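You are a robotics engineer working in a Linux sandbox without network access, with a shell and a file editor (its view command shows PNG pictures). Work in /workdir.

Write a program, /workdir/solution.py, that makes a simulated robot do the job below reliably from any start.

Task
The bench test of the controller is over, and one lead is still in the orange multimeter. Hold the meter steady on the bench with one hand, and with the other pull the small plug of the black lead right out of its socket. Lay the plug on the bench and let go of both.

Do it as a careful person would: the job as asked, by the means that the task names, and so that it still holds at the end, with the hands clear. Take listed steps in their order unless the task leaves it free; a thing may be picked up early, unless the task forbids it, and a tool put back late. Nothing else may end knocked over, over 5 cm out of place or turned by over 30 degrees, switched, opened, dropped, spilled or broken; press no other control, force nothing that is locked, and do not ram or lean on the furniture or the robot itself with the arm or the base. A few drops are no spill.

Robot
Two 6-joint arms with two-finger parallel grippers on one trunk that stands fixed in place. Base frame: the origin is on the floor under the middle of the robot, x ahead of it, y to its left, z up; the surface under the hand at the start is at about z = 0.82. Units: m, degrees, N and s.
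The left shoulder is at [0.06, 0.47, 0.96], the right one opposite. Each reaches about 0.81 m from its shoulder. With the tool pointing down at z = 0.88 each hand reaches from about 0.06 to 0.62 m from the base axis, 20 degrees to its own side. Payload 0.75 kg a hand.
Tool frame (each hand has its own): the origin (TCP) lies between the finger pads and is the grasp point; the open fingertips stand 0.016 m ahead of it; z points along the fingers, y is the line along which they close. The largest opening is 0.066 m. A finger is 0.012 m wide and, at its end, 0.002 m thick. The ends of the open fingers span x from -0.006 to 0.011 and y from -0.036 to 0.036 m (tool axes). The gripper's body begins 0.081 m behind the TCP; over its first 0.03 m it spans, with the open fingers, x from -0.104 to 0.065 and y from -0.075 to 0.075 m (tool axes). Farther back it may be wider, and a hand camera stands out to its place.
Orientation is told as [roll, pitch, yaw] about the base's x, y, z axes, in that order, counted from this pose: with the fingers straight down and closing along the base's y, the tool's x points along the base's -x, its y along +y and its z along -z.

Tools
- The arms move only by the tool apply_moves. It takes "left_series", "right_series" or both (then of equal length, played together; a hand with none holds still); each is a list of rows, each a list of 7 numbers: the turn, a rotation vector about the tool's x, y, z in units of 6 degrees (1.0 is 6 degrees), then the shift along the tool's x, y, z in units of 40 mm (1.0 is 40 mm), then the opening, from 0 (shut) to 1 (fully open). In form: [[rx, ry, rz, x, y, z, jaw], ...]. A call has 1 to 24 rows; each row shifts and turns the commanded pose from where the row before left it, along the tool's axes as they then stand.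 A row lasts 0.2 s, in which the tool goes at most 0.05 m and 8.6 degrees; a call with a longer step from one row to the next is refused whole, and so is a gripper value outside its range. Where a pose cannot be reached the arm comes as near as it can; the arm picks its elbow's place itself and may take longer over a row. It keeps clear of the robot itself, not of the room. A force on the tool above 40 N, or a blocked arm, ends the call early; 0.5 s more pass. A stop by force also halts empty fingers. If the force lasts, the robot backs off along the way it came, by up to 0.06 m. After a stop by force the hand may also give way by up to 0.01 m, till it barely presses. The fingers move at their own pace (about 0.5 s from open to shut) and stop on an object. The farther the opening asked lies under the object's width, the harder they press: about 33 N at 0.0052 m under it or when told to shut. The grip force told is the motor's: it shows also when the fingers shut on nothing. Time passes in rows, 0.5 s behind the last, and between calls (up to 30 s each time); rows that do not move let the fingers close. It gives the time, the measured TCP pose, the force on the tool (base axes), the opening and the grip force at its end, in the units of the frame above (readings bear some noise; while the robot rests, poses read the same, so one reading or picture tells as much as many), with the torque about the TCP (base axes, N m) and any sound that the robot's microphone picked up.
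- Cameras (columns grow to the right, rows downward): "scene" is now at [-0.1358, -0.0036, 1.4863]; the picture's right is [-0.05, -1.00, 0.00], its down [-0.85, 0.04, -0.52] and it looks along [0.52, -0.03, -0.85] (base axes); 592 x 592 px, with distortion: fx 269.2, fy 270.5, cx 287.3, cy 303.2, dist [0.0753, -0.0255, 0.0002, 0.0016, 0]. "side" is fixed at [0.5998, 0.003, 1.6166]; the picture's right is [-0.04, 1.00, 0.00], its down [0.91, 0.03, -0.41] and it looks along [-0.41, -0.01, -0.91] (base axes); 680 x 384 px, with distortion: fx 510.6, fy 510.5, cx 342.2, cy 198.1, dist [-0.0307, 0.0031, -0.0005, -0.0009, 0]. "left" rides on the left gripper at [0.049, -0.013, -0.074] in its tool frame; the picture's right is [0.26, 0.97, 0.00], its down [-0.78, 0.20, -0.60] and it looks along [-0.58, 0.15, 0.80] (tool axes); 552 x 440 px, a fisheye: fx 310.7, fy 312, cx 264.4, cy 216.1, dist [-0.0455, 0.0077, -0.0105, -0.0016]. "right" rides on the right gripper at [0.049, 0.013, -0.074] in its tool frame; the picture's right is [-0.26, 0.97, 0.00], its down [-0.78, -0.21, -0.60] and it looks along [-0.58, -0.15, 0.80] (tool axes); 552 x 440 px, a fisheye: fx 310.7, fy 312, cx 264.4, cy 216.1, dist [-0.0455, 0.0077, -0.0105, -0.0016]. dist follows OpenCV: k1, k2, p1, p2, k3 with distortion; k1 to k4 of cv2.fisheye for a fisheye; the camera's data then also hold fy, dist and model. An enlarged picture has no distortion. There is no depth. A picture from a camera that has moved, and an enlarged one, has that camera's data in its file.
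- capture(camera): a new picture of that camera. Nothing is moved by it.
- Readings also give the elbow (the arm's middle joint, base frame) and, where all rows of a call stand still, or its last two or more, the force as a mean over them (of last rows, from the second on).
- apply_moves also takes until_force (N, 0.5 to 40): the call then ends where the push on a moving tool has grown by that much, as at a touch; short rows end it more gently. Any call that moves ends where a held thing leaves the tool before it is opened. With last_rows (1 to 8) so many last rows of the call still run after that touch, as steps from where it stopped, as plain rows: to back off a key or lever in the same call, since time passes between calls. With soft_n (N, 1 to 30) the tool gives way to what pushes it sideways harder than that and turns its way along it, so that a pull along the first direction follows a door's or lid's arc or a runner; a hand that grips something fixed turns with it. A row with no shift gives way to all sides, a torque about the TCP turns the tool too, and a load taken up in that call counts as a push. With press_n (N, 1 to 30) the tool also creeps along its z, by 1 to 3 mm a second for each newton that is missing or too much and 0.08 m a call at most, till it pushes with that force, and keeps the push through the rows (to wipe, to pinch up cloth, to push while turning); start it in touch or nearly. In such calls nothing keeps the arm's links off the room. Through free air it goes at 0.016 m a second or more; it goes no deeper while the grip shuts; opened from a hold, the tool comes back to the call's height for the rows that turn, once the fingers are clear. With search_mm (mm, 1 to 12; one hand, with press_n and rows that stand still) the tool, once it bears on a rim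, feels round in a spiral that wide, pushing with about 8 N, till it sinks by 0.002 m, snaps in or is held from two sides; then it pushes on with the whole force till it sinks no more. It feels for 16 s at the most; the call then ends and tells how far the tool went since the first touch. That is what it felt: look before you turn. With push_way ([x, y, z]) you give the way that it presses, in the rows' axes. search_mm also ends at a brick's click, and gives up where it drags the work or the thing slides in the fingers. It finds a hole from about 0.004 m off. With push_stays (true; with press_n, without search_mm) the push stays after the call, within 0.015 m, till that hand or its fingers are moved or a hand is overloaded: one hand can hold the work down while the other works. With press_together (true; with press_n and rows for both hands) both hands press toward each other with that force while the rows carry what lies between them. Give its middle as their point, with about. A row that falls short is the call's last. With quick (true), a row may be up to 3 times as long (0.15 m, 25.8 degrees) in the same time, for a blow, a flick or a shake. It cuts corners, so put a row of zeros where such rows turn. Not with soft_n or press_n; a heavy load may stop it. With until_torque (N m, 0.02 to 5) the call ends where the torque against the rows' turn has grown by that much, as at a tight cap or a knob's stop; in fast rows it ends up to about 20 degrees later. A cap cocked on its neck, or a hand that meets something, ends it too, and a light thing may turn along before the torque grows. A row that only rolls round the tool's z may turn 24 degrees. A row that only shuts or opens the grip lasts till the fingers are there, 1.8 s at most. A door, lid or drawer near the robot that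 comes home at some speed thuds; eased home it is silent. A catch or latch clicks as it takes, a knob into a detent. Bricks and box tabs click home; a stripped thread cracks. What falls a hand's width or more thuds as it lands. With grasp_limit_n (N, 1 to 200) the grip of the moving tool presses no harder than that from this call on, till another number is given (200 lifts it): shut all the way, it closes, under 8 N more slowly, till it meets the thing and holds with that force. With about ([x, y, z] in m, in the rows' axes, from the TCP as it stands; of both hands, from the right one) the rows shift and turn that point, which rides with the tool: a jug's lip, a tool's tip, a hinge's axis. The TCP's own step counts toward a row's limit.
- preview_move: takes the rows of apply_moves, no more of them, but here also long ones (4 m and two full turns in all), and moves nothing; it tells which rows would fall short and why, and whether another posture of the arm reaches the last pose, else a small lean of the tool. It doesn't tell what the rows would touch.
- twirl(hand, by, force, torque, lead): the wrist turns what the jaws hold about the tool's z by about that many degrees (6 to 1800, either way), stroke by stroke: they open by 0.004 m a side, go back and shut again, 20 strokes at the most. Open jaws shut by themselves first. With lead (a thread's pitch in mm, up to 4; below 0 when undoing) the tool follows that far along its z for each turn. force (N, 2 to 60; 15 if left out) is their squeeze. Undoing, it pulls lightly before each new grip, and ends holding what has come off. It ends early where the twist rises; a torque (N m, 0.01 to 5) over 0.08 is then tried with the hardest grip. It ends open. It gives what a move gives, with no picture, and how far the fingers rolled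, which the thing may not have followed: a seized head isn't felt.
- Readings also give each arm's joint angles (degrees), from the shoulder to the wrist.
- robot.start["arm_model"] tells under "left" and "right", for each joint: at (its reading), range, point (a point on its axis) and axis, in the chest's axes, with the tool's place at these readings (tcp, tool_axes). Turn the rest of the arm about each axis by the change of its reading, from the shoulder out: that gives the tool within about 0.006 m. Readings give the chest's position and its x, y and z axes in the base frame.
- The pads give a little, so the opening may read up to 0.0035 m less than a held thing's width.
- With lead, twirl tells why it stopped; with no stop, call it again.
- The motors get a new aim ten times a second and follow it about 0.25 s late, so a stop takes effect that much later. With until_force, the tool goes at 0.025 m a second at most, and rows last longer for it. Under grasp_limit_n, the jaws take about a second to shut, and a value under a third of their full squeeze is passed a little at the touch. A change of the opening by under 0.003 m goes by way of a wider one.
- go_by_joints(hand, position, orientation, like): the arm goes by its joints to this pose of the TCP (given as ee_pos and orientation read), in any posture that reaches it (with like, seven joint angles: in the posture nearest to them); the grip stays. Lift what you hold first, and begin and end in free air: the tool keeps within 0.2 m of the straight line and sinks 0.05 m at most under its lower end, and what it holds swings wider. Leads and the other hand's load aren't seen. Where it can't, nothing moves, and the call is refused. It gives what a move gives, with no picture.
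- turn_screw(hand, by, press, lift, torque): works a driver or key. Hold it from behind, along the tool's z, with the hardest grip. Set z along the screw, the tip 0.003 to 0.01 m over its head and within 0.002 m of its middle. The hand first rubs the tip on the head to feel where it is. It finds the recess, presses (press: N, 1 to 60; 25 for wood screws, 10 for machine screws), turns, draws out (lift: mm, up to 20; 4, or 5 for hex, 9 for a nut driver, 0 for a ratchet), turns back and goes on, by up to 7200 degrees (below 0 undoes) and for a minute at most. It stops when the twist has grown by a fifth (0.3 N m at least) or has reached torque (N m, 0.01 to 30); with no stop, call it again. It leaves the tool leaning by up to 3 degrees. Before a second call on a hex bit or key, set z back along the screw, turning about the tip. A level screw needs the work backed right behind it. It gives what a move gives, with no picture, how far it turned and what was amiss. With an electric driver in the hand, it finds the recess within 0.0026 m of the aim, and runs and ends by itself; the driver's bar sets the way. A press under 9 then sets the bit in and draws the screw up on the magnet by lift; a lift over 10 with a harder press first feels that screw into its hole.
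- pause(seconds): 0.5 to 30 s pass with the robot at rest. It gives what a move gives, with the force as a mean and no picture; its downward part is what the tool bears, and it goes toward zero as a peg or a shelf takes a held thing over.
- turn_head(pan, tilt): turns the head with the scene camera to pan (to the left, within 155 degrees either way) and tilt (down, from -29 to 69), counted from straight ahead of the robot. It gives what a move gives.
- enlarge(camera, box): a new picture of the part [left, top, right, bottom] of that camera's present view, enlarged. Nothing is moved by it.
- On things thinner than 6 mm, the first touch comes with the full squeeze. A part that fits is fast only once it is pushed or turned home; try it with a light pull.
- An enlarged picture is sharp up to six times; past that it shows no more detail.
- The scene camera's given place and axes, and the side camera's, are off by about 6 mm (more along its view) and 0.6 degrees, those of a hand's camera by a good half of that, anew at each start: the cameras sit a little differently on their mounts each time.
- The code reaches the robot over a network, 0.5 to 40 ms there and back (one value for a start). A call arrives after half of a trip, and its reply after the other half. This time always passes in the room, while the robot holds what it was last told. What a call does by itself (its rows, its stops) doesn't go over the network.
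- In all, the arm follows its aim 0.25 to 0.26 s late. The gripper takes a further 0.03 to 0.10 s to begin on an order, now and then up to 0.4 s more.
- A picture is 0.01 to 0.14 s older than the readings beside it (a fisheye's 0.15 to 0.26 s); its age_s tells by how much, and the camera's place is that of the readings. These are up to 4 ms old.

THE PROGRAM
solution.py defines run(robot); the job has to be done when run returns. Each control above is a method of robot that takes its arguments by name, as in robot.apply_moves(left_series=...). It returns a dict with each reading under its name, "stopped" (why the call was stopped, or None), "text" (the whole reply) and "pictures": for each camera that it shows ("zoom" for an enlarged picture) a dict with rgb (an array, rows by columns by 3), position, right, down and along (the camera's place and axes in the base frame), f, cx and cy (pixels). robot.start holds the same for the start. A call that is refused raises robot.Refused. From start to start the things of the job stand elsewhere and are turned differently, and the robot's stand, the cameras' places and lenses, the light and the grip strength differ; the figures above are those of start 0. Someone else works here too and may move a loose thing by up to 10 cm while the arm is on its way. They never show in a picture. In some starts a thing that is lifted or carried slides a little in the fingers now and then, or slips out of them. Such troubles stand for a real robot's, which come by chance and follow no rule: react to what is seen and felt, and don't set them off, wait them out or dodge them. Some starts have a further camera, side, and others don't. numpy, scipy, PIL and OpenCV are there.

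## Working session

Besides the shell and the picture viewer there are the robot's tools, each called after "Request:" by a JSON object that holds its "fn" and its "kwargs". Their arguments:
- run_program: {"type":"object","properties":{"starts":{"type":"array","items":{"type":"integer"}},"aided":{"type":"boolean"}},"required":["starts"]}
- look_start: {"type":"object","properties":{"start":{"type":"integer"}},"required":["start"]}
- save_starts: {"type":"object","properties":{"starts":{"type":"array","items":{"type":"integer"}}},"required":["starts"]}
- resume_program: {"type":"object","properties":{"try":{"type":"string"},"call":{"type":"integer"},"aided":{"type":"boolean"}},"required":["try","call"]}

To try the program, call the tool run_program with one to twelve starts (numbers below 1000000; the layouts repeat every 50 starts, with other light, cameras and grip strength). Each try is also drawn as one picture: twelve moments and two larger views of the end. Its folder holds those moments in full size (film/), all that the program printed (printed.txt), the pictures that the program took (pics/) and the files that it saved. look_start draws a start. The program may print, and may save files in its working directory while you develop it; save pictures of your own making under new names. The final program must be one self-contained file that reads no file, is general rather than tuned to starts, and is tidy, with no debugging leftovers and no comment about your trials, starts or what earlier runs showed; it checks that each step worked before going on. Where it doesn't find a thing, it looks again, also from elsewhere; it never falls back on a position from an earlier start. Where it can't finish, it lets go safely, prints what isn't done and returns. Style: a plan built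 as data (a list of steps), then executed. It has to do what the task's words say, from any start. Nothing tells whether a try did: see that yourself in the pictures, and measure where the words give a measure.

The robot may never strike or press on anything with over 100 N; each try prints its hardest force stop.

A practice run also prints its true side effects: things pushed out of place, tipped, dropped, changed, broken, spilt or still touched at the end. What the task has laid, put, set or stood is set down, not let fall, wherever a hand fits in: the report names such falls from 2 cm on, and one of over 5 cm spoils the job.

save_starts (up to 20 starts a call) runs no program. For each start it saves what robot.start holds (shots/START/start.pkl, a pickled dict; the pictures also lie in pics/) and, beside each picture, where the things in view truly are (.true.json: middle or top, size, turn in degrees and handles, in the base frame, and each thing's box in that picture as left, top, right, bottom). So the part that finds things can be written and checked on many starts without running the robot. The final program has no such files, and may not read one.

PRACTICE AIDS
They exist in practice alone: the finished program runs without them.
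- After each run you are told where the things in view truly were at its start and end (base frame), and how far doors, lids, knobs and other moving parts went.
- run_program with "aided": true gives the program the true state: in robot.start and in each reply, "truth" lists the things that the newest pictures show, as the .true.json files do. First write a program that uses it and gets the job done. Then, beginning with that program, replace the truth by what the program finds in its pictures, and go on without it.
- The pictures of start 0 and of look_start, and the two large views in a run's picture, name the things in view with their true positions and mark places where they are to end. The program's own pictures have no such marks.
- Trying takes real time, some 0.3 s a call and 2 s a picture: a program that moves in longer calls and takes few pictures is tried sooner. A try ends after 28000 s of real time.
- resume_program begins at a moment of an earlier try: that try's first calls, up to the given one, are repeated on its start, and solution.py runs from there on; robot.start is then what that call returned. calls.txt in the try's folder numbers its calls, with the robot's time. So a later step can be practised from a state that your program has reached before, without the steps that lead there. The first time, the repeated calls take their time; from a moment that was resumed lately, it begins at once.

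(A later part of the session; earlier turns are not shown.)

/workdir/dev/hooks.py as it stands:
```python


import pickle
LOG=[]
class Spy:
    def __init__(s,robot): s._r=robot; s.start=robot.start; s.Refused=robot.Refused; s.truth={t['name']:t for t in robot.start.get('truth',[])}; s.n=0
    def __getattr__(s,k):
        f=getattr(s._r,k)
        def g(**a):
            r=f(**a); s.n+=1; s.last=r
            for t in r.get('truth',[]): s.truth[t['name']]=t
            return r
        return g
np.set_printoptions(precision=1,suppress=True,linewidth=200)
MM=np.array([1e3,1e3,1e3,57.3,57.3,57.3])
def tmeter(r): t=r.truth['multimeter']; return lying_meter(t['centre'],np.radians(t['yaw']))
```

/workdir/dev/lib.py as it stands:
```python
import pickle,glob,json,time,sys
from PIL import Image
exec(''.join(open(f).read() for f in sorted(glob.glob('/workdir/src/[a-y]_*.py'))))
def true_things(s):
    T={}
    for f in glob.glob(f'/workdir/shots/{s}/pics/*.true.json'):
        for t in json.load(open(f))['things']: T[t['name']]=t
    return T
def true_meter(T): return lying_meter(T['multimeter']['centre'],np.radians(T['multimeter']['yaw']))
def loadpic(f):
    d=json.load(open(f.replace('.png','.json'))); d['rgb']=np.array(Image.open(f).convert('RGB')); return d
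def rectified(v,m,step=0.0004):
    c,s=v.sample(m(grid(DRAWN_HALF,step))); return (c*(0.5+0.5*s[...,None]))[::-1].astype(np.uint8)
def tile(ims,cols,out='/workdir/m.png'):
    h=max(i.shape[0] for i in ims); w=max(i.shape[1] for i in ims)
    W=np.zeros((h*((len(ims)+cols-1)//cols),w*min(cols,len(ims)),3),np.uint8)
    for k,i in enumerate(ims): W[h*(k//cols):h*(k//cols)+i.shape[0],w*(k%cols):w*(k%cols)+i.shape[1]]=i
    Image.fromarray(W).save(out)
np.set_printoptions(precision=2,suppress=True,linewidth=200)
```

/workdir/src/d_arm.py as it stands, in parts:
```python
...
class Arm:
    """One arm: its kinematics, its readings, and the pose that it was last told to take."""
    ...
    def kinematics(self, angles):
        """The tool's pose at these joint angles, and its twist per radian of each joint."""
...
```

Request:
{"fn": "run_program", "kwargs": {"starts": [14], "aided": true}}

```text
start 14: the program ran to its end; ended at 70 s after 54 calls; force stops 0; side effects: none; picture: runs/010_start14/film.png
truly, at the start (base frame, m): multimeter middle [0.479, 0.032, 0.836], turned -28.0 degrees; black test lead plug middle [0.458, -0.009, 0.857], turned -28.0 degrees; black test probe middle [0.26, -0.09, 0.826], turned -90.0 degrees; black test lead middle [0.436, -0.152, 0.835]; red test lead plug middle [0.41, -0.231, 0.831], turned -90.0 degrees; red test lead middle [0.339, -0.261, 0.828]; meter dial middle [0.476, 0.026, 0.856], turned to -0.0 degrees (shut 0.0, open -100.0); red test probe middle [0.281, -0.31, 0.826], turned -92.0 degrees; double-sided tape roll middle [0.5, -0.19, 0.828], turned -90.0 degrees; throttle knob middle [0.593, 0.32, 0.86], turned to 0.0 degrees (shut 0.0, open 230.0); test throttle box middle [0.59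, 0.335, 0.834], turned -90.0 degrees; throttle lead middle [0.628, 0.248, 0.827]; power lock switch middle [0.593, 0.369, 0.853], turned to -13.0 degrees (shut -13.0, open 13.0); throttle connector middle [0.606, -0.185, 0.825], turned -68.0 degrees; spare blue output wire middle [0.68, 0.214, 0.828]; blue spade socket middle [0.675, 0.146, 0.826], turned 0.0 degrees
truly, at the end (base frame, m): multimeter middle [0.479, 0.032, 0.836], turned -28.0 degrees; black test lead plug middle [0.458, -0.009, 0.857], turned -28.0 degrees; meter dial middle [0.476, 0.026, 0.856], turned to -0.0 degrees (shut 0.0, open -100.0); black test lead middle [0.436, -0.152, 0.835]; red test probe middle [0.281, -0.31, 0.826], turned -92.0 degrees; red test lead middle [0.339, -0.261, 0.828]; double-sided tape roll middle [0.5, -0.19, 0.828], turned -90.0 degrees; black test probe middle [0.26, -0.09, 0.826], turned -90.0 degrees; red test lead plug middle [0.41, -0.231, 0.831], turned -90.0 degrees; throttle connector middle [0.606, -0.185, 0.825], turned -68.0 degrees; wire name flag middle [0.643, -0.171, 0.827], turned -67.0 degrees; black throttle wire middle [0.663, -0.153, 0.833]; red throttle wire middle [0.665, -0.154, 0.835]; yellow throttle wire middle [0.666, -0.156, 0.836]; black charge wire middle [0.665, -0.174, 0.829]; blue lock wire middle [0.67, -0.177, 0.833]
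truly, parts that move: meter dial turns from 0 (shut) to -100 (open) degrees: -0 at the start, -0 to -0 on the way, -0 at the end; throttle knob turns from 0 (shut) to 230 (open) degrees: 0 at the start, 0 to 0 on the way, 0 at the end; power lock switch turns from -13 (shut) to 13 (open) degrees: -13 at the start, -13 to -13 on the way, -13 at the end
.5] miss [-1.   1.5  0.5] lag [-0.  0.  7.  1. -9. -3.]
  st [-0.7  4.9  1.3] | want [ 0.4 -1.5 -0.4] miss [ 0.6  0.6 -0.3] lag [ -2. -20.   4.   1.  -4.  -4.]
  st [-0.4  4.9  1.4] | want [ -0.3  -0.5 -24.6] miss [1.8 0.4 5.6] lag [-1.  1. 11. -0. -8. -4.]
  st [-0.4  4.6  1.2] | want [-1.8 -0.8 -5.9] miss [ 0.4 -0.  -3.7] lag [  1. -24.  13.  -1.  -7.   2.]
  st [-0.8  4.4  1.2] | want [ 3.2 -0.2  3.8] miss [-0.8 -2.2 -1.3] lag [-1.  3. -2. -2.  1. -0.]
  st [-0.5  4.3  1.1] | want [1.1 6.1 1.2] miss [ 0.4 -0.1  4.7] lag [  1.  -1.   9.  -1. -10.   4.]
  st [-0.9  4.6  1.2] | want [-4.8 -3.6  0.4] miss [ 0.6 -2.1 -6.4] lag [  0. -26.  12.   0.  -9.   0.]
  st [-0.3  4.3  1.2] | want [-0.   1.9  6.4] miss [ 0.6 -0.1 -1.8] lag [ 1. -2.  8. -1. -8.  3.]
  st [-0.5  4.5  1. ] | want [ -0.8   0.2 -13.4] miss [ 0.1 -0.9 -2.3] lag [ 1. -0.  5. -1. -2.  3.]
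  st [-0.5  4.3  1. ] | want [-0.1  0.7  2.3] miss [ 0.1 -0.6 -0.5] lag [ 0. -1.  7. -2. -7.  3.]
  st [-0.6  4.1  1.2] | want [-0.2  0.4 25.6] miss [ 0.6  0.2 -0.9] lag [ -1. -28.   8.  -1.  -8.  -0.]
  st [-0.4  4.8  1.5] | want [-0.4  0.5  1.2] miss [0.5 0.6 3.6] lag [  1. -26.  12.   0.  -9.   0.]
left D 0.6221726444624732 th 18.764887560243025
[ 1.   1.1 10.1  4.  -4.3  2.5] [ -1.  -24.9   2.1  -1.   -4.3  -3.5]
  st [-5.1 -5.3  4.2] | want [-3.9 -4.9 -8.2] miss [-0.   0.5 -0.6] lag [  1.  -2.  17.   2. -11.   2.]
  st [-5.1 -4.8  3.6] | want [ 0.1 -0.   0.1] miss [ 2.4 -3.2  3.9] lag [ 0. -3.  7.  2. -4.  2.]
  st [-5.  -4.8  3.7] | want [ -2.4   3.2 -28.8] miss [ 0.8 -1.5  2.5] lag [  0. -23.  10.   2.  -7.   2.]
  st [-3.1 -2.8  4.1] | want [ 1.1  3.5 -2.2] miss [-1.2 -0.2  0.2] lag [-1.  0.  4.  2. -3. -0.]
  st [-3.4 -2.9  4. ] | want [ 5.   0.1 -0.2] miss [ 0.3  0.3 -0.2] lag [-1.  1.  2.  1. -2. -1.]
  st [-3.1 -3.3  4.3] | want [-0.1  3.4  0.4] miss [-0.8 -0.3 -2. ] lag [ -2. -26.  12.   2.  -8.  -2.]
  st [-2.8 -3.   4.6] | want [-2.8 -3.4  7.4] miss [ 0.1 -0.1 -2. ] lag [ 2.  2. -4.  1.  4.  2.]
  st [-3.6 -3.2  4. ] | want [-0.9 -0.2  1.4] miss [-0.8 -1.5  9.2] lag [ -0. -21.   3.   4.  -2.   1.]
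  st [-4.2 -3.8  3.9] | want [  0.2   0.9 -24.4] miss [-0.6  0.4 -1.8] lag [-0.  2.  4.  0. -1.  2.]
  st [-2.3 -2.2  3.8] | want [2.5 1.2 1.7] miss [ 1.  -2.2  0.9] lag [-1.  1. -1.  2.  2. -3.]
  st [-2.6 -2.3  3.9] | want [-1.3  2.1 24.2] miss [ 2.1 -1.4  3.1] lag [  0. -20.   4.   3.  -0.  -1.]
  st [-4.1 -4.1  4.2] | want [-3.7 -0.4 -2.8] miss [ 0.3 -0.3 -0.9] lag [ -0. -23.   7.   3.  -2.   0.]
```

```bash
cd /workdir/dev; cat > t4.py <<'E'
from lib import *
am,log=pickle.load(open(glob.glob('/workdir/runs/010*/d.pkl')[0],'rb'))
d=pickle.load(open('/workdir/shots/14/start.pkl','rb'))
np.set_printoptions(precision=1,formatter={'float':lambda x:'%5.1f'%x})
for h,rng in (('right',range(1,15)),('left',range(16,30))):
    a=Arm(h,d)
    for i in rng:
        ap,aR,p,R,q,qa,F,Fi,Tq=log[i][h]; a.angles=q
        t,J=a.kinematics(q); wc=t.p-t.R[:,2]*0.2
        Jw=J[:3,:3]+np.cross(J[3:,:3].T,wc-t.p).T; tau=-Jw.T@np.array(F)
        print(h[0],'q',np.degrees(q)[1:3],'dq',np.degrees(q-log[i-1][h][4])[[0,1,2,4]],'dcmd',np.degrees(qa-log[i-1][h][5])[[0,1,2,4]],'lag',np.degrees(qa-q)[[0,1,2,4]],'tau',tau,'Tw %.2f'%(-J[3:,4]@Tq))
E
python3 t4.py
```

```text
r q [ 43.5  46.4] dq [  0.6  -1.1   0.8   1.8] dcmd [ -1.1  27.5 -27.3 -16.2] lag [  0.2  -2.3   0.8  -0.1] tau [  0.1  -4.6   0.8] Tw 0.15
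r q [ 45.0  44.4] dq [ -0.7   1.5  -2.0  -0.8] dcmd [ -1.0   4.0  -2.5  -1.5] lag [ -0.1   0.2   0.3  -0.8] tau [ -0.0   2.7  -0.3] Tw -0.36
r q [ 47.0  43.1] dq [  0.3   2.0  -1.3  -0.7] dcmd [  0.4   1.8  -0.9  -0.9] lag [ -0.0   0.0   0.7  -0.9] tau [  0.3   2.7  -0.4] Tw -0.41
r q [ 46.5  44.1] dq [ -0.1  -0.5   1.0  -0.9] dcmd [ -0.3  -2.6   0.7  -0.3] lag [ -0.2  -2.0   0.4  -0.4] tau [ -0.2  -4.3   1.1] Tw -0.45
r q [ 46.6  47.7] dq [ -0.1   0.1   3.6  -4.1] dcmd [ -0.0   2.3   4.3  -4.5] lag [ -0.1   0.1   1.1  -0.8] tau [ -0.2   2.5   2.1] Tw -0.43
r q [ 46.6  49.4] dq [  0.0   0.0   1.7  -1.6] dcmd [  0.2  -2.6   1.8  -1.5] lag [  0.1  -2.4   1.3  -0.7] tau [  0.1  -3.6   1.5] Tw -0.39
r q [ 46.8  48.6] dq [ -0.3   0.2  -0.8   1.0] dcmd [ -0.5   3.0  -2.3   1.7] lag [ -0.1   0.3  -0.2   0.1] tau [ -0.2   2.1  -2.1] Tw 0.37
r q [ 48.6  44.1] dq [  0.2   1.8  -4.5   2.8] dcmd [  0.4   1.4  -3.4   1.7] lag [  0.1  -0.1   0.9  -1.0] tau [  0.4   2.1  -1.5] Tw 0.06
r q [ 47.2  47.7] dq [  0.1  -1.4   3.6  -1.4] dcmd [  0.0  -3.9   3.9  -1.3] lag [  0.0  -2.6   1.2  -0.9] tau [  0.2  -4.2   1.4] Tw -0.40
r q [ 47.6  46.0] dq [  0.0   0.4  -1.7   1.3] dcmd [  0.1   2.8  -2.1   1.3] lag [  0.1  -0.2   0.8  -0.8] tau [  0.3   2.1  -1.9] Tw 0.38
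r q [ 47.7  48.8] dq [  0.0   0.1   2.8  -3.0] dcmd [ -0.0   0.2   2.5  -2.4] lag [  0.1  -0.0   0.5  -0.2] tau [  0.3   1.4   2.0] Tw -0.40
r q [ 47.7  48.4] dq [  0.0   0.0  -0.4   0.4] dcmd [ -0.0  -0.1  -0.3  -0.1] lag [  0.0  -0.1   0.7  -0.7] tau [  0.2   1.9  -2.1] Tw 0.38
r q [ 47.4  44.3] dq [  0.1  -0.3  -4.1   4.5] dcmd [ -0.0  -3.0  -4.0   4.5] lag [ -0.1  -2.8   0.8  -0.8] tau [  0.1  -5.0  -2.1] Tw 0.33
r q [ 47.3  43.6] dq [  0.0  -0.1  -0.7   0.4] dcmd [  0.1   0.0  -0.3   0.3] lag [  0.1  -2.6   1.2  -0.9] tau [  0.2  -4.2  -0.4] Tw -0.39
l q [ 44.0  46.4] dq [  1.0  -1.2   1.6   1.9] dcmd [ 16.0  53.1 -63.1  -8.8] lag [  0.1  -2.5   1.0  -0.4] tau [  0.5  -4.2  -1.3] Tw 0.44
l q [ 45.4  44.7] dq [ -0.8   1.4  -1.7  -1.5] dcmd [ -1.0   4.0  -2.5  -1.5] lag [ -0.1   0.1   0.2  -0.4] tau [ -0.3   2.3  -0.2] Tw -0.33
l q [ 46.2  44.7] dq [  0.6   0.8   0.0  -0.5] dcmd [  0.8   0.5   1.5  -1.1] lag [  0.1  -0.2   1.7  -1.1] tau [  0.2   2.8   1.9] Tw -0.49
l q [ 46.3  44.1] dq [  0.1   0.1  -0.6  -0.6] dcmd [ -0.0   0.0  -1.5   0.0] lag [  0.0  -0.3   0.7  -0.4] tau [  0.1   1.4   1.0] Tw -0.22
l q [ 45.4  50.9] dq [  0.0  -0.9   6.8  -6.5] dcmd [ -0.0  -2.9   7.1  -6.8] lag [  0.0  -2.3   1.0  -0.7] tau [  0.0  -3.6   1.2] Tw -0.47
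l q [ 45.8  50.2] dq [ -0.4   0.4  -0.7   1.5] dcmd [ -0.5   2.7  -1.3   1.9] lag [ -0.1   0.0   0.4  -0.3] tau [ -0.2   1.9  -1.8] Tw 0.44
l q [ 46.7  48.7] dq [ -0.4   0.9  -1.5   0.7] dcmd [ -0.4   0.9  -1.7   0.8] lag [ -0.1   0.1   0.2  -0.2] tau [ -0.3   1.8  -1.7] Tw 0.44
l q [ 46.2  49.9] dq [ -0.1  -0.5   1.2  -0.5] dcmd [ -0.2  -3.2   2.2  -1.1] lag [ -0.2  -2.6   1.2  -0.8] tau [ -0.2  -3.6   1.2] Tw -0.31
l q [ 46.1  49.0] dq [  0.4  -0.1  -0.9   0.8] dcmd [  0.8   2.7  -2.6   2.0] lag [  0.2   0.2  -0.4   0.4] tau [  0.3   1.2  -1.6] Tw 0.44
l q [ 45.4  48.3] dq [  0.3  -0.7  -0.7   0.8] dcmd [  0.1  -3.0   0.0   0.1] lag [ -0.0  -2.1   0.3  -0.2] tau [  0.3  -3.7   1.2] Tw -0.43
l q [ 45.8  52.8] dq [ -0.1   0.4   4.5  -4.9] dcmd [ -0.1   2.7   4.6  -4.8] lag [ -0.0   0.2   0.4  -0.1] tau [ -0.3   2.6   1.5] Tw -0.51
l q [ 46.0  52.0] dq [ -0.2   0.2  -0.8   0.0] dcmd [ -0.3   0.1  -1.3   0.3] lag [ -0.1   0.1  -0.1   0.2] tau [ -0.1   1.7  -1.8] Tw 0.46
l q [ 45.7  47.1] dq [  0.0  -0.3  -4.9   5.7] dcmd [  0.2  -2.5  -4.4   5.5] lag [  0.0  -2.0   0.4  -0.0] tau [  0.4  -3.9  -1.9] Tw 0.26
l q [ 45.4  48.4] dq [  0.3  -0.3   1.3  -0.9] dcmd [  0.3  -0.6   1.6  -1.1] lag [ -0.0  -2.3   0.7  -0.2] tau [  0.3  -3.7   0.5] Tw -0.30
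```

```bash
cd /workdir; ls; ls src dev runs; wc -l src/*; cat mk.sh; cat src/a_head.py
```

```text
dev
m.png
m2.png
mk.sh
pics
runs
shots
solution.py
src
start0
tab.py
dev:
base.py
e1.py
e2.py
e3.py
e4.py
e5.py
face.png
fm_left.png
fm_right.png
hooks.py
lib.py
mont.py
offs.npy
rect.py
t1.py
t2.py
t3.py
t4.py
tmpl.py

runs:
002_start1
005_start0
006_start12
006_start14
006_start19
006_start2
006_start25
006_start4
006_start6
006_start7
007_start0
008_start0
009_start14
010_start14

src:
a_head.py
b_vision.py
c_fingers.py
d_arm.py
  104 src/a_head.py
  130 src/b_vision.py
   51 src/c_fingers.py
  173 src/d_arm.py
  458 total
#!/bin/sh
cd /workdir; cat src/[a-y]_*.py dev/hooks.py $1 > solution.py
"""Unplug the black test lead from the multimeter and lay its plug on the bench."""
import itertools

import cv2
import numpy as np
from scipy.ndimage import map_coordinates
from scipy.optimize import minimize
from scipy.spatial.transform import Rotation

UP = np.array([0.0, 0.0, 1.0])
HANDS = ("left", "right")
BENCH_Z = 0.82

# The meter's frame: origin in the middle of its face, y toward the display, z up.
FACE_HEIGHT = 0.030
METER_HALF = np.array([0.037, 0.067])
SOCKET = np.array([0.0, -0.046, 0.0])


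# ---------------------------------------------------------------- geometry

def turn(rotvec):
    return Rotation.from_rotvec(rotvec).as_matrix()


def rotvec(matrix):
    return Rotation.from_matrix(matrix).as_rotvec()


def unit(v):
    return v / np.linalg.norm(v, axis=-1, keepdims=True)


class Pose:
    """A place p and axes R (as columns)."""

    def __init__(self, p, R):
        self.p, self.R = np.asarray(p, float), np.asarray(R, float)

    def __call__(self, points):
        return np.asarray(points) @ self.R.T + self.p

    def __matmul__(self, other):
        return Pose(self(other.p), self.R @ other.R)

    def __add__(self, twist):
        """Shifted by twist[:3] and turned by twist[3:], both in the outer frame."""
        return Pose(self.p + twist[:3], turn(twist[3:]) @ self.R)

    def __sub__(self, other):
        return np.r_[self.p - other.p, rotvec(self.R @ other.R.T)]

    def shifted(self, shift):
        return Pose(self.p + shift, self.R)

    def inverse(self):
        return Pose(-self.R.T @ self.p, self.R.T)

    @property
    def yaw(self):
        return np.arctan2(self.R[1, 0] - self.R[0, 1], self.R[0, 0] + self.R[1, 1])


def lying_meter(xy, yaw):
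    return Pose([xy[0], xy[1], BENCH_Z + FACE_HEIGHT], turn(yaw * UP))


class View:
    """A picture with its lens and its camera's pose."""

    def __init__(self, picture):
        self.rgb = picture["rgb"].astype(np.float32)
        axes = np.column_stack([picture[k] for k in ("right", "down", "along")])
        self.pose = Pose(picture["position"], turn(rotvec(axes)))
        self.focal = np.array([picture["f"], picture.get("fy", picture["f"])])
        self.centre = np.array([picture["cx"], picture["cy"]])
        self.dist = np.array(picture.get("dist", np.zeros(5)))
        self.fisheye = picture.get("model") == "fisheye"
        self.usable = np.ones(self.rgb.shape[:2], np.float32)

    def project(self, points):
        x, y, z = np.moveaxis((points - self.pose.p) @ self.pose.R, -1, 0)
        off_axis = np.hypot(x, y) + 1e-9
        angle = np.arctan2(off_axis, z)
        if self.fisheye:
            scale = angle * np.polyval([*self.dist[::-1], 1], angle ** 2) / off_axis
            u, v = x * scale, y * scale
        else:
            k1, k2, p1, p2, k3 = self.dist
            x, y = x / np.maximum(z, 1e-6), y / np.maximum(z, 1e-6)
            r2 = x * x + y * y
            scale = np.polyval([k3, k2, k1, 1], r2)
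            u = x * scale + 2 * p1 * x * y + p2 * (r2 + 2 * x * x)
            v = y * scale + 2 * p2 * x * y + p1 * (r2 + 2 * y * y)
        pixels = np.stack([u, v], -1) * self.focal + self.centre
        return np.where((angle < (1.25 if self.fisheye else 1.0))[..., None], pixels, -1e3)

    def sample(self, points):
        """The colours at a grid of points, and where these are in plain view."""
        pixels = self.project(points).astype(np.float32)
        colours = cv2.remap(self.rgb, pixels, None, cv2.INTER_LINEAR)
        return colours, (cv2.remap(self.usable, pixels, None, cv2.INTER_LINEAR) > 0.99).astype(np.float32)
```

```bash
cd /workdir; cat src/b_vision.py src/c_fingers.py
```

```text
# ---------------------------------------------------------------- finding the meter

# The print on the face, in mm: text, left, right, middle height, letter height.
LABELS = [("Durravane", -23.1, 3.9, 56.5, 3.9), ("DM 40", 7.2, 23.1, 56.5, 3.9),
          ("OFF", -5.2, 5.0, 17.7, 3.9), ("200V", -24.0, -13.4, 8.8, 3.4),
          ("OHM", 15.9, 26.2, 5.2, 3.4), ("20V", -29.3, -18.9, -11.4, 4.1),
          ("DC VOLTS", -28.0, -9.0, -27.2, 2.9), ("CONTINUITY", 6.4, 28.2, -27.2, 2.7),
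          ("10A", -24.5, -16.5, -36.8, 3.4), ("COM", -7.8, 2.5, -36.8, 3.4),
          ("V OHM", 11.5, 26.1, -36.8, 3.4), ("600 V MAX", -17.6, 2.0, -56.4, 2.9),
          ("FUSED", 4.6, 17.5, -56.4, 2.9)]
DRAWN_HALF = np.array([0.048, 0.078])
DRAWN_STEP = 0.000125


def draw_meter():
    """The meter as seen from above, on a patch of bench."""
    x, y = np.moveaxis(grid(DRAWN_HALF, DRAWN_STEP)[..., :2] * 1000, -1, 0)
    from_dial = np.hypot(x, y + 7)
    from_tick = from_dial * np.abs(np.sin(12 * np.arctan2(y + 7, x))) / 12
    from_socket = np.hypot(np.abs(x) - 19, y + 46)
    white = np.array([235, 235, 235])
    image = np.full((*x.shape, 3), (160, 125, 92), np.float32)
    for area, colour in [
            ((np.abs(x) < 37) & (np.abs(y) < 67), (230, 145, 25)),
            ((np.abs(x) < 31) & (np.abs(y) < 61.5), (75, 75, 78)),
            ((np.abs(x) < 23.6) & (np.abs(y - 39.35) < 9.55), (140, 142, 125)),
            ((np.abs(x) < 26.6) & (np.abs(y + 33) < 0.6), (215, 115, 105)),
            (np.abs(from_dial - 17.45) < 0.45, white),
            ((np.abs(from_dial - 18.9) < 1.3) & (from_tick < 0.45), white),
            (from_socket < 4.2, (160, 65, 65)),
            (np.hypot(x, y + 46) < 5, (35, 35, 35))]:
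        image[area] = colour
    for text, left, right, middle, height in LABELS:
        ink = cv2.putText(np.zeros((120, 800), np.uint8), text, (20, 90), cv2.FONT_HERSHEY_SIMPLEX, 3, 255, 14)
        u, v, w, h = cv2.boundingRect(ink)
        rows, columns = np.abs(y[:, 0] - middle) < height / 2, (x[0] > left) & (x[0] < right)
        ink = cv2.resize(ink[v:v + h, u:u + w], (columns.sum(), rows.sum()), interpolation=cv2.INTER_AREA)
        area = np.ix_(rows, columns)
        image[area] += (white - image[area]) * (ink[::-1, :, None] / 255)
    return image


def grid(half, step):
    """Points of the plane z = 0; rows go along y, columns along x."""
    nx, ny = np.round(2 * np.asarray(half) / step).astype(int)
    x, y = np.meshgrid((np.arange(nx) - (nx - 1) / 2) * step, (np.arange(ny) - (ny - 1) / 2) * step)
    return np.stack([x, y, np.zeros_like(x)], -1)


def smooth(values, weight, sigma):
    total = cv2.GaussianBlur(weight, (0, 0), sigma, borderType=cv2.BORDER_CONSTANT)
    return cv2.GaussianBlur(values * weight, (0, 0), sigma, borderType=cv2.BORDER_CONSTANT) / (total + 1e-4)


def brightness(colours):
    return np.log(colours.max(-1) + 25)


def band(values, weight, fine, coarse):
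    return (smooth(values, weight, fine) - smooth(values, weight, coarse)) * weight


class MeterModel:
    """Finds the meter's pose in a picture by matching it with a drawing."""

    def __init__(self):
        self.drawing = draw_meter()

    def drawn(self, step):
        return cv2.resize(self.drawing, grid(DRAWN_HALF, step).shape[1::-1], interpolation=cv2.INTER_AREA)

    def match(self, view, meter, reach, step):
        """Slides the drawing over the plane of a guess: the best score and pose."""
        def features(colours, seen):
            orange = (colours[..., 0] - colours[..., 2]) / (colours.max(-1) + 25)
            return np.dstack([band(c, seen, 0.7, 0.012 / step) for c in (brightness(colours), 1.5 * orange)])

        def slide(image, pattern):
            return cv2.matchTemplate(image, pattern, cv2.TM_CCORR)

        drawn = self.drawn(step)
        whole = np.ones(drawn.shape[:2], np.float32)
        pattern = features(drawn, whole)
        margin = np.ceil(reach / step) * step
        colours, seen = view.sample(meter(grid(DRAWN_HALF + margin, step)))
        image = features(colours, seen)
        energy = (pattern ** 2).sum(-1)
        covered = np.maximum(slide(seen, energy), 0.4 * energy.sum())
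        score = slide(image, pattern) / np.sqrt((np.maximum(slide((image ** 2).sum(-1), whole), 0) + 1) * covered)
        _, best, _, place = cv2.minMaxLoc(score)
        return best, Pose(meter([*(np.array(place) * step - margin), 0]), meter.R)

    def search(self, view, guesses, reach, step):
        """The matches for all guesses, the best first."""
        found = sorted((self.match(view, g, reach, step) for g in guesses), key=lambda m: -m[0])
        return [pose for _, pose in found]

    def fit(self, view, meter, tilt_free=True):
        """Aligns the print on the face; gives the pose and the share of the print that agrees."""
        for step, fine, rounds in ((0.002, 1.0, 8), (0.001, 1.3, 8), (0.001, 0.8, 6)):
            points = grid(DRAWN_HALF, step)
            x, y = points[..., 0], points[..., 1]
            flat = (np.abs(x) < 0.0295) & (np.abs(y) < 0.0595) & (np.hypot(x, y + 0.007) > 0.0145)
            flat &= np.hypot(x, y - SOCKET[1]) > 0.006
            drawn = brightness(self.drawn(step))
            for _ in range(rounds):
                colours, seen = view.sample(meter(points))
                seen = seen * flat
                if seen.sum() < 0.15 * flat.sum():
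                    return meter, 0.0
                image, pattern = (band(c, seen, fine, 3 * fine) for c in (brightness(colours), drawn))
                image_size, pattern_size = (np.sqrt(smooth(c * c, seen, 4 * fine) + 2e-4) for c in (image, pattern))
                image, pattern = image / image_size, pattern / pattern_size
                agreement = np.clip(smooth(image * pattern, seen, 3 * fine), 0, 1)
                inner = cv2.erode(seen, np.ones((3, 3), np.uint8)) > 0
                # A point of the face that moves seems to slide along the line of sight.
                sight = points[inner] - meter.inverse()(view.pose.p)
                dy, dx = (g[inner] for g in np.gradient((image + pattern) / 2, step))
                slope = np.column_stack([dx, dy, -(dx * sight[:, 0] + dy * sight[:, 1]) / sight[:, 2]])
                rates = np.hstack([slope, np.cross(points[inner], slope)])
                if not tilt_free:
                    rates[:, 2:5] = 0
                weighted = rates.T * agreement[inner] ** 2
                damping = np.diag([1e5, 1e5, 1e5, 2e3, 2e3, 2e3])
                change = np.linalg.solve(weighted @ rates + damping, weighted @ (pattern - image)[inner])
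                meter = meter @ Pose(change[:3], turn(change[3:]))
        detail = band(drawn, flat.astype(np.float32), fine, 3 * fine) ** 2
        return meter, float((detail * seen)[agreement > 0.6].sum() / detail.sum())


# ---------------------------------------------------------------- the fingers in a hand's own camera

MAX_OPENING = 0.066
TIP = np.array([0.0032, 0.0, 0.0164])
# One finger in the tool frame, y counted from its pad: the outline that the camera sees, and its root.
FINGER_OUTLINE = np.array([[14.3, 15.1, -14], [8.1, 2.2, 16.4], [8.1, 0, 16.4], [-1.8, 0, 16.4], [-12.6, 3, -14]]) / 1000
FINGER_ROOT = np.array([[19, 5, -34], [19, 23, -34], [28, 6, -44], [28, 26, -44], [28, 7, -56], [28, 27, -56],
                        [-28, 7, -56], [-28, 27, -56]]) / 1000


def on_finger(points, side, opening):
    return (points + [0, opening / 2, 0]) * [1, side, 1]


def seat_camera(view, opening):
    """The camera's pose in the tool frame, shifted till the fingers' outline lies on their edges."""
    edges = [(a + (b - a) * share, b - a, side)
             for side in (1, -1) for i in (0, 2, 3)
             for a, b in [on_finger(FINGER_OUTLINE[i:i + 2], side, opening)]
             for share in np.linspace(0.15, 0.9, 12)]
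    points, ways, sides = (np.array(column) for column in zip(*edges))
    along = unit(view.project(points + 0.01 * ways) - view.project(points))
    outward = np.column_stack([-along[:, 1], along[:, 0]]) * sides[:, None]

    def rises(shifts, image, gap):
        pixels = view.project(points - np.reshape(shifts, (-1, 1, 3)))
        outer, inner = (map_coordinates(image, np.moveaxis(pixels + way * gap * outward, -1, 0)[::-1], order=1)
                        for way in (1, -1))
        return outer - inner

    wide, sharp = cv2.GaussianBlur(brightness(view.rgb), (0, 0), 2.5), cv2.GaussianBlur(view.rgb.max(-1), (0, 0), 1)
    shifts = np.array(list(itertools.product(np.arange(-0.012, 0.0121, 0.0015), repeat=3)))
    shift = shifts[rises(shifts, wide, 3).mean(-1).argmax()]
    shift = minimize(lambda s: -rises(s, sharp, 1).mean(), shift, method="Nelder-Mead",
                     options=dict(initial_simplex=shift + np.vstack([np.zeros(3), 0.001 * np.eye(3)]), xatol=2e-5)).x
    return view.pose.shifted(shift), (rises(shift, wide, 3) > 0.25).mean()


def hide_fingers(view, tool, opening):
    """Marks the fingers, and the rim of the lens, as not in plain view."""
    corners = np.vstack([FINGER_OUTLINE, FINGER_ROOT])
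    shares = np.linspace(0, 1, 7)[:, None, None, None]
    body = (corners[:, None] * shares + corners[None] * (1 - shares)).reshape(-1, 3)
    for side in (1, -1):
        pixels = view.project(tool(on_finger(body, side, opening)))
        cv2.fillConvexPoly(view.usable, cv2.convexHull(pixels[pixels[:, 0] > -999].astype(np.int32)), 0)
    rows, columns = np.indices(view.usable.shape)
    view.usable[np.hypot(columns - view.centre[0], rows - view.centre[1]) > view.focal[0]] = 0
    view.usable = cv2.erode(view.usable, np.ones((5, 5), np.uint8))
```

```bash
cd /workdir; cat src/d_arm.py; cat dev/hooks.py; cat dev/e5.py; cat dev/lib.py; cat dev/t4.py
```

```text
# ---------------------------------------------------------------- the arms

FINGERS_DOWN = np.diag([-1.0, 1.0, -1.0])
# Per joint, from the waist to the wrist: how far it lags its aim, and how stiffly it follows (N m per radian).
JOINT_STIFFNESS = np.array([100.0, 190.0, 190.0, 30.0, 40.0, 30.0])


class Trouble(Exception):
    """A step did not work."""


def leaning(azimuth, lean):
    """Tool axes with the fingers leaning toward an azimuth and closing level."""
    return turn(azimuth * UP) @ turn([0, -lean, 0]) @ FINGERS_DOWN


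class Arm:
    """One arm: its kinematics, its readings, and the pose that it was last told to take."""

    def __init__(self, name, start):
        self.name = name
        model = start["arm_model"][name]
        chest = Pose(start["chest position"], np.transpose(start["chest axes"]))
        self.joints = [i for i, axis in enumerate(model["axis"]) if np.any(axis)]
        self.points = chest(model["point"])[self.joints]
        self.axes = unit(np.array(model["axis"])[self.joints] @ chest.R.T)
        self.limits = np.radians(model["range"])[self.joints]
        self.model_angles = np.radians(model["at"])[self.joints]
        self.model_tool = chest @ Pose(model["tcp"], turn(rotvec(np.transpose(model["tool_axes"]))))
        self.read(start)
        self.aim, self.aim_angles = self.tool, self.angles
        self.lags = {1: np.zeros(6), -1: np.zeros(6)}
        self.jaw = 1.0

    def read(self, reply):
        name = self.name
        spin = Rotation.from_euler("xyz", reply[name + "_orientation"], degrees=True).as_matrix()
        self.tool = Pose(reply[name + "_ee_pos"], spin @ FINGERS_DOWN)
        self.angles = np.radians(reply[name + "_joint angles"])[self.joints]
        self.opening = reply[name + "_grip_width"]
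        self.force = np.array(reply.get(name + "_mean force", reply[name + "_ft_force"]))

    def kinematics(self, angles):
        """The tool's pose at these joint angles, and its twist per radian of each joint."""
        link, points, axes = Pose(np.zeros(3), np.eye(3)), [], []
        for point, axis, change in zip(self.points, self.axes, angles - self.model_angles):
            points.append(link(point))
            axes.append(link.R @ axis)
            spin = turn(axis * change)
            link = link @ Pose(point - spin @ point, spin)
        tool = link @ self.model_tool
        return tool, np.hstack([np.cross(axes, tool.p - points), axes]).T

    def solve(self, pose, angles):
        """The joint angles near these that bring the tool to a pose."""
        weight = np.array([1, 1, 1, 0.2, 0.2, 0.2])
        for _ in range(12):
            tool, rates = self.kinematics(angles)
            rates, miss = rates * weight[:, None], (pose - tool) * weight
            if np.abs(miss).max() < 2e-5:
                break
            change = np.linalg.solve(rates.T @ rates + 2e-5 * np.eye(6), rates.T @ miss)
            angles = angles + change / max(1.0, np.abs(change).max() / 0.3)
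        return angles

    def joint_change(self, target):
        """How far each joint has to go to bring the tool to a target."""
        twist = target - self.tool
        if np.linalg.norm(twist[3:]) < np.radians(1.2):
            twist[3:] = 0
        return self.solve(self.kinematics(self.angles)[0] + twist, self.angles) - self.angles

    def take_up_slack(self, ways):
        """The aimed angles at which each joint is just about to go its way (-1, 1, or 0 to stay)."""
        return np.select([ways > 0, ways < 0], [self.angles + self.lags[1], self.angles + self.lags[-1]], self.aim_angles)

    def learn_slack(self, before, ways):
        for way in (1, -1):
            went = (ways == way) & ((self.angles - before) * way > np.radians(0.25))
            self.lags[way] = np.where(went, self.aim_angles - self.angles, self.lags[way])

    def give_under(self, force):
        """How far the aimed angles have to run ahead for the fingertips to push with this force."""
        rates = self.kinematics(self.angles)[1]
        return rates.T @ np.r_[force, np.cross(self.tool.R @ TIP, force)] / JOINT_STIFFNESS

    def aims_to(self, angles, pace, ease=False):
        """Aimed angles, row by row, at no more than this pace (m a row)."""
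        count = steps_between(self.kinematics(self.aim_angles)[0], self.kinematics(angles)[0], pace)
        shares = np.arange(1, count + 1) / count
        if ease:
            shares = np.sin(np.arange(1, count + count // 2 + 2) / (count + count // 2 + 1) * np.pi / 2)
        aims = self.aim_angles + shares[:, None] * (angles - self.aim_angles)
        self.aim_angles = angles
        return [self.kinematics(a)[0] for a in aims]

    def rows_through(self, aims):
        rows = []
        for aim in aims:
            step = self.aim.inverse() @ aim
            rows.append([*(np.degrees(rotvec(step.R)) / 6).tolist(), *(step.p / 0.04).tolist(), float(self.jaw)])
            self.aim = aim
        return rows


def steps_between(start, end, pace):
    twist = end - start
    return int(np.ceil(max(np.linalg.norm(twist[:3]) / pace, np.linalg.norm(twist[3:]) / min(4 * pace, 0.1), 1e-6)))


def between(start, end, count):
    return [start + (end - start) * (i + 1) / count for i in range(count)]


class Rig:
    """The robot: both arms and the cameras."""

    def __init__(self, robot):
        self.robot = robot
        self.arms = {name: Arm(name, robot.start) for name in HANDS}
        self.mounts = {}
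        for name, arm in self.arms.items():
            view = View(robot.start["pictures"][name])
            view.pose = arm.tool.inverse() @ view.pose
            self.mounts[name] = seat_camera(view, arm.opening)[0]

    def play(self, paths, rest=2):
        """Takes arms through their lists of aims, all at once, and lets them come to rest."""
        length = max(map(len, paths.values())) + rest
        paths = {arm: path + [path[-1] if path else arm.aim] * (length - len(path)) for arm, path in paths.items()}
        for first in range(0, length, 24):
            reply = self.robot.apply_moves(**{arm.name + "_series": arm.rows_through(path[first:first + 24])
                                              for arm, path in paths.items()})
            self.note(reply)
            if reply["stopped"]:
                raise Trouble("a move was stopped: " + reply["stopped"])

    def note(self, reply):
        for arm in self.arms.values():
            arm.read(reply)

    def travel(self, targets, pace=0.025):
        """Straight moves through free air."""
        count = max(steps_between(arm.aim, target, pace) for arm, target in targets.items())
        self.play({arm: between(arm.aim, target, count) for arm, target in targets.items()}, rest=3)
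        for arm in targets:
            arm.aim_angles = arm.solve(arm.aim, arm.angles)

    def feel_slack(self, arms):
        """Moves every joint a little to and fro, upward first, to learn how far it lags either way."""
        stroke = np.radians([1.0, -4.0, 2.5, 1.5, 1.5, 1.5])
        for way in (1, -1):
            before = {arm: arm.angles for arm in arms}
            self.play({arm: arm.aims_to(arm.aim_angles + way * stroke, 0.008, ease=True) for arm in arms})
            for arm in arms:
                arm.learn_slack(before[arm], np.sign(way * stroke))

    def glide(self, arm, target, pace=0.007):
        """A short, slow and exact move: the joints' slack is taken up first."""
        change, before = arm.joint_change(target), arm.angles
        levers = np.maximum(np.linalg.norm(arm.kinematics(before)[1][:3], axis=0), 0.1)
        ways = np.sign(change) * (np.abs(change) * levers > 0.0004)
        start = arm.take_up_slack(ways)
        self.play({arm: arm.aims_to(start, 0.015) + arm.aims_to(start + change, pace, ease=True)})
        arm.learn_slack(before, ways)

    def hand_view(self, arm):
        view = View(self.robot.capture(camera=arm.name)["pictures"][arm.name])
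        view.pose = arm.tool @ self.mounts[arm.name]
        hide_fingers(view, arm.tool, arm.opening)
        return view




import pickle
LOG=[]
class Spy:
    def __init__(s,robot): s._r=robot; s.start=robot.start; s.Refused=robot.Refused; s.truth={t['name']:t for t in robot.start.get('truth',[])}; s.n=0
    def __getattr__(s,k):
        f=getattr(s._r,k)
        def g(**a):
            r=f(**a); s.n+=1; s.last=r
            for t in r.get('truth',[]): s.truth[t['name']]=t
            return r
        return g
np.set_printoptions(precision=1,suppress=True,linewidth=200)
MM=np.array([1e3,1e3,1e3,57.3,57.3,57.3])
def tmeter(r): t=r.truth['multimeter']; return lying_meter(t['centre'],np.radians(t['yaw']))
def run(robot):
    robot=Spy(robot); rig=Rig(robot); M=MeterModel(); tm=tmeter(robot); L,Rr=rig.arms['left'],rig.arms['right']
    log=[]
    on=rig.note
    def note(r):
        on(r); log.append({a.name:(a.aim.p,a.aim.R,a.tool.p,a.tool.R,a.angles,a.aim_angles,a.force,r[a.name+'_ft_force'],r[a.name+'_ft_torque']) for a in rig.arms.values()})
    rig.note=note
    for arm,other,sg in ((Rr,L,1),(L,Rr,-1)):
        P=tm(SOCKET); d=P-arm.points[1]; az=np.arctan2(d[1],d[0]); D=np.hypot(*d[:2]); th=np.radians(np.clip((D-0.55)*260,10,45))
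        R=leaning(az,th); print(arm.name,'D',D,'th',np.degrees(th))
        rig.travel({arm:Pose(P+[0,0,0.07]-R@TIP,R),other:Pose([0.3,0.3*sg,1.02],FINGERS_DOWN)})
        rig.feel_slack([arm]); print(np.degrees(arm.lags[1])*10,np.degrees(arm.lags[-1])*10)
        tm=tmeter(robot); m=None
        for off in ([0,0,0.06],[0,0,0.06],[0,0,0.035],[0,0,0.035],[0.004,0,0.035],[0.004,0.004,0.035],[0,0,0.04],[0,0,0.04],[0,0,0.025],[0,0,0.025],[0,0,0.05],[0,0,0.05]):
            v=rig.hand_view(arm)
            if m is None: m=M.search(v,[tm+np.r_[0,0,0,0,0,np.radians(a)] for a in (-5,0,5)],0.03,0.002)[0]
            m,q=M.fit(v,m); S=Pose(m(SOCKET),m.R)
            print('  st',(S.p-tm(SOCKET))*1e3,end=' | ')
            T=Pose(S.p+off-R@TIP,R); d0=(T-arm.tool)[:3]*1e3
            rig.glide(arm,T); print('want',d0,'miss',(arm.tool-T)[:3]*1e3,'lag',np.round(np.degrees(arm.aim_angles-arm.angles)*10))
    pickle.dump((robot.start['arm_model'],log),open('d.pkl','wb'))
import pickle,glob,json,time,sys
from PIL import Image
exec(''.join(open(f).read() for f in sorted(glob.glob('/workdir/src/[a-y]_*.py'))))
def true_things(s):
    T={}
    for f in glob.glob(f'/workdir/shots/{s}/pics/*.true.json'):
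        for t in json.load(open(f))['things']: T[t['name']]=t
    return T
def true_meter(T): return lying_meter(T['multimeter']['centre'],np.radians(T['multimeter']['yaw']))
def loadpic(f):
    d=json.load(open(f.replace('.png','.json'))); d['rgb']=np.array(Image.open(f).convert('RGB')); return d
def rectified(v,m,step=0.0004):
    c,s=v.sample(m(grid(DRAWN_HALF,step))); return (c*(0.5+0.5*s[...,None]))[::-1].astype(np.uint8)
def tile(ims,cols,out='/workdir/m.png'):
    h=max(i.shape[0] for i in ims); w=max(i.shape[1] for i in ims)
    W=np.zeros((h*((len(ims)+cols-1)//cols),w*min(cols,len(ims)),3),np.uint8)
    for k,i in enumerate(ims): W[h*(k//cols):h*(k//cols)+i.shape[0],w*(k%cols):w*(k%cols)+i.shape[1]]=i
    Image.fromarray(W).save(out)
np.set_printoptions(precision=2,suppress=True,linewidth=200)
from lib import *
am,log=pickle.load(open(glob.glob('/workdir/runs/010*/d.pkl')[0],'rb'))
d=pickle.load(open('/workdir/shots/14/start.pkl','rb'))
np.set_printoptions(precision=1,formatter={'float':lambda x:'%5.1f'%x})
for h,rng in (('right',range(1,15)),('left',range(16,30))):
    a=Arm(h,d)
    for i in rng:
        ap,aR,p,R,q,qa,F,Fi,Tq=log[i][h]; a.angles=q
        t,J=a.kinematics(q); wc=t.p-t.R[:,2]*0.2
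        Jw=J[:3,:3]+np.cross(J[3:,:3].T,wc-t.p).T; tau=-Jw.T@np.array(F)
        print(h[0],'q',np.degrees(q)[1:3],'dq',np.degrees(q-log[i-1][h][4])[[0,1,2,4]],'dcmd',np.degrees(qa-log[i-1][h][5])[[0,1,2,4]],'lag',np.degrees(qa-q)[[0,1,2,4]],'tau',tau,'Tw %.2f'%(-J[3:,4]@Tq))
```

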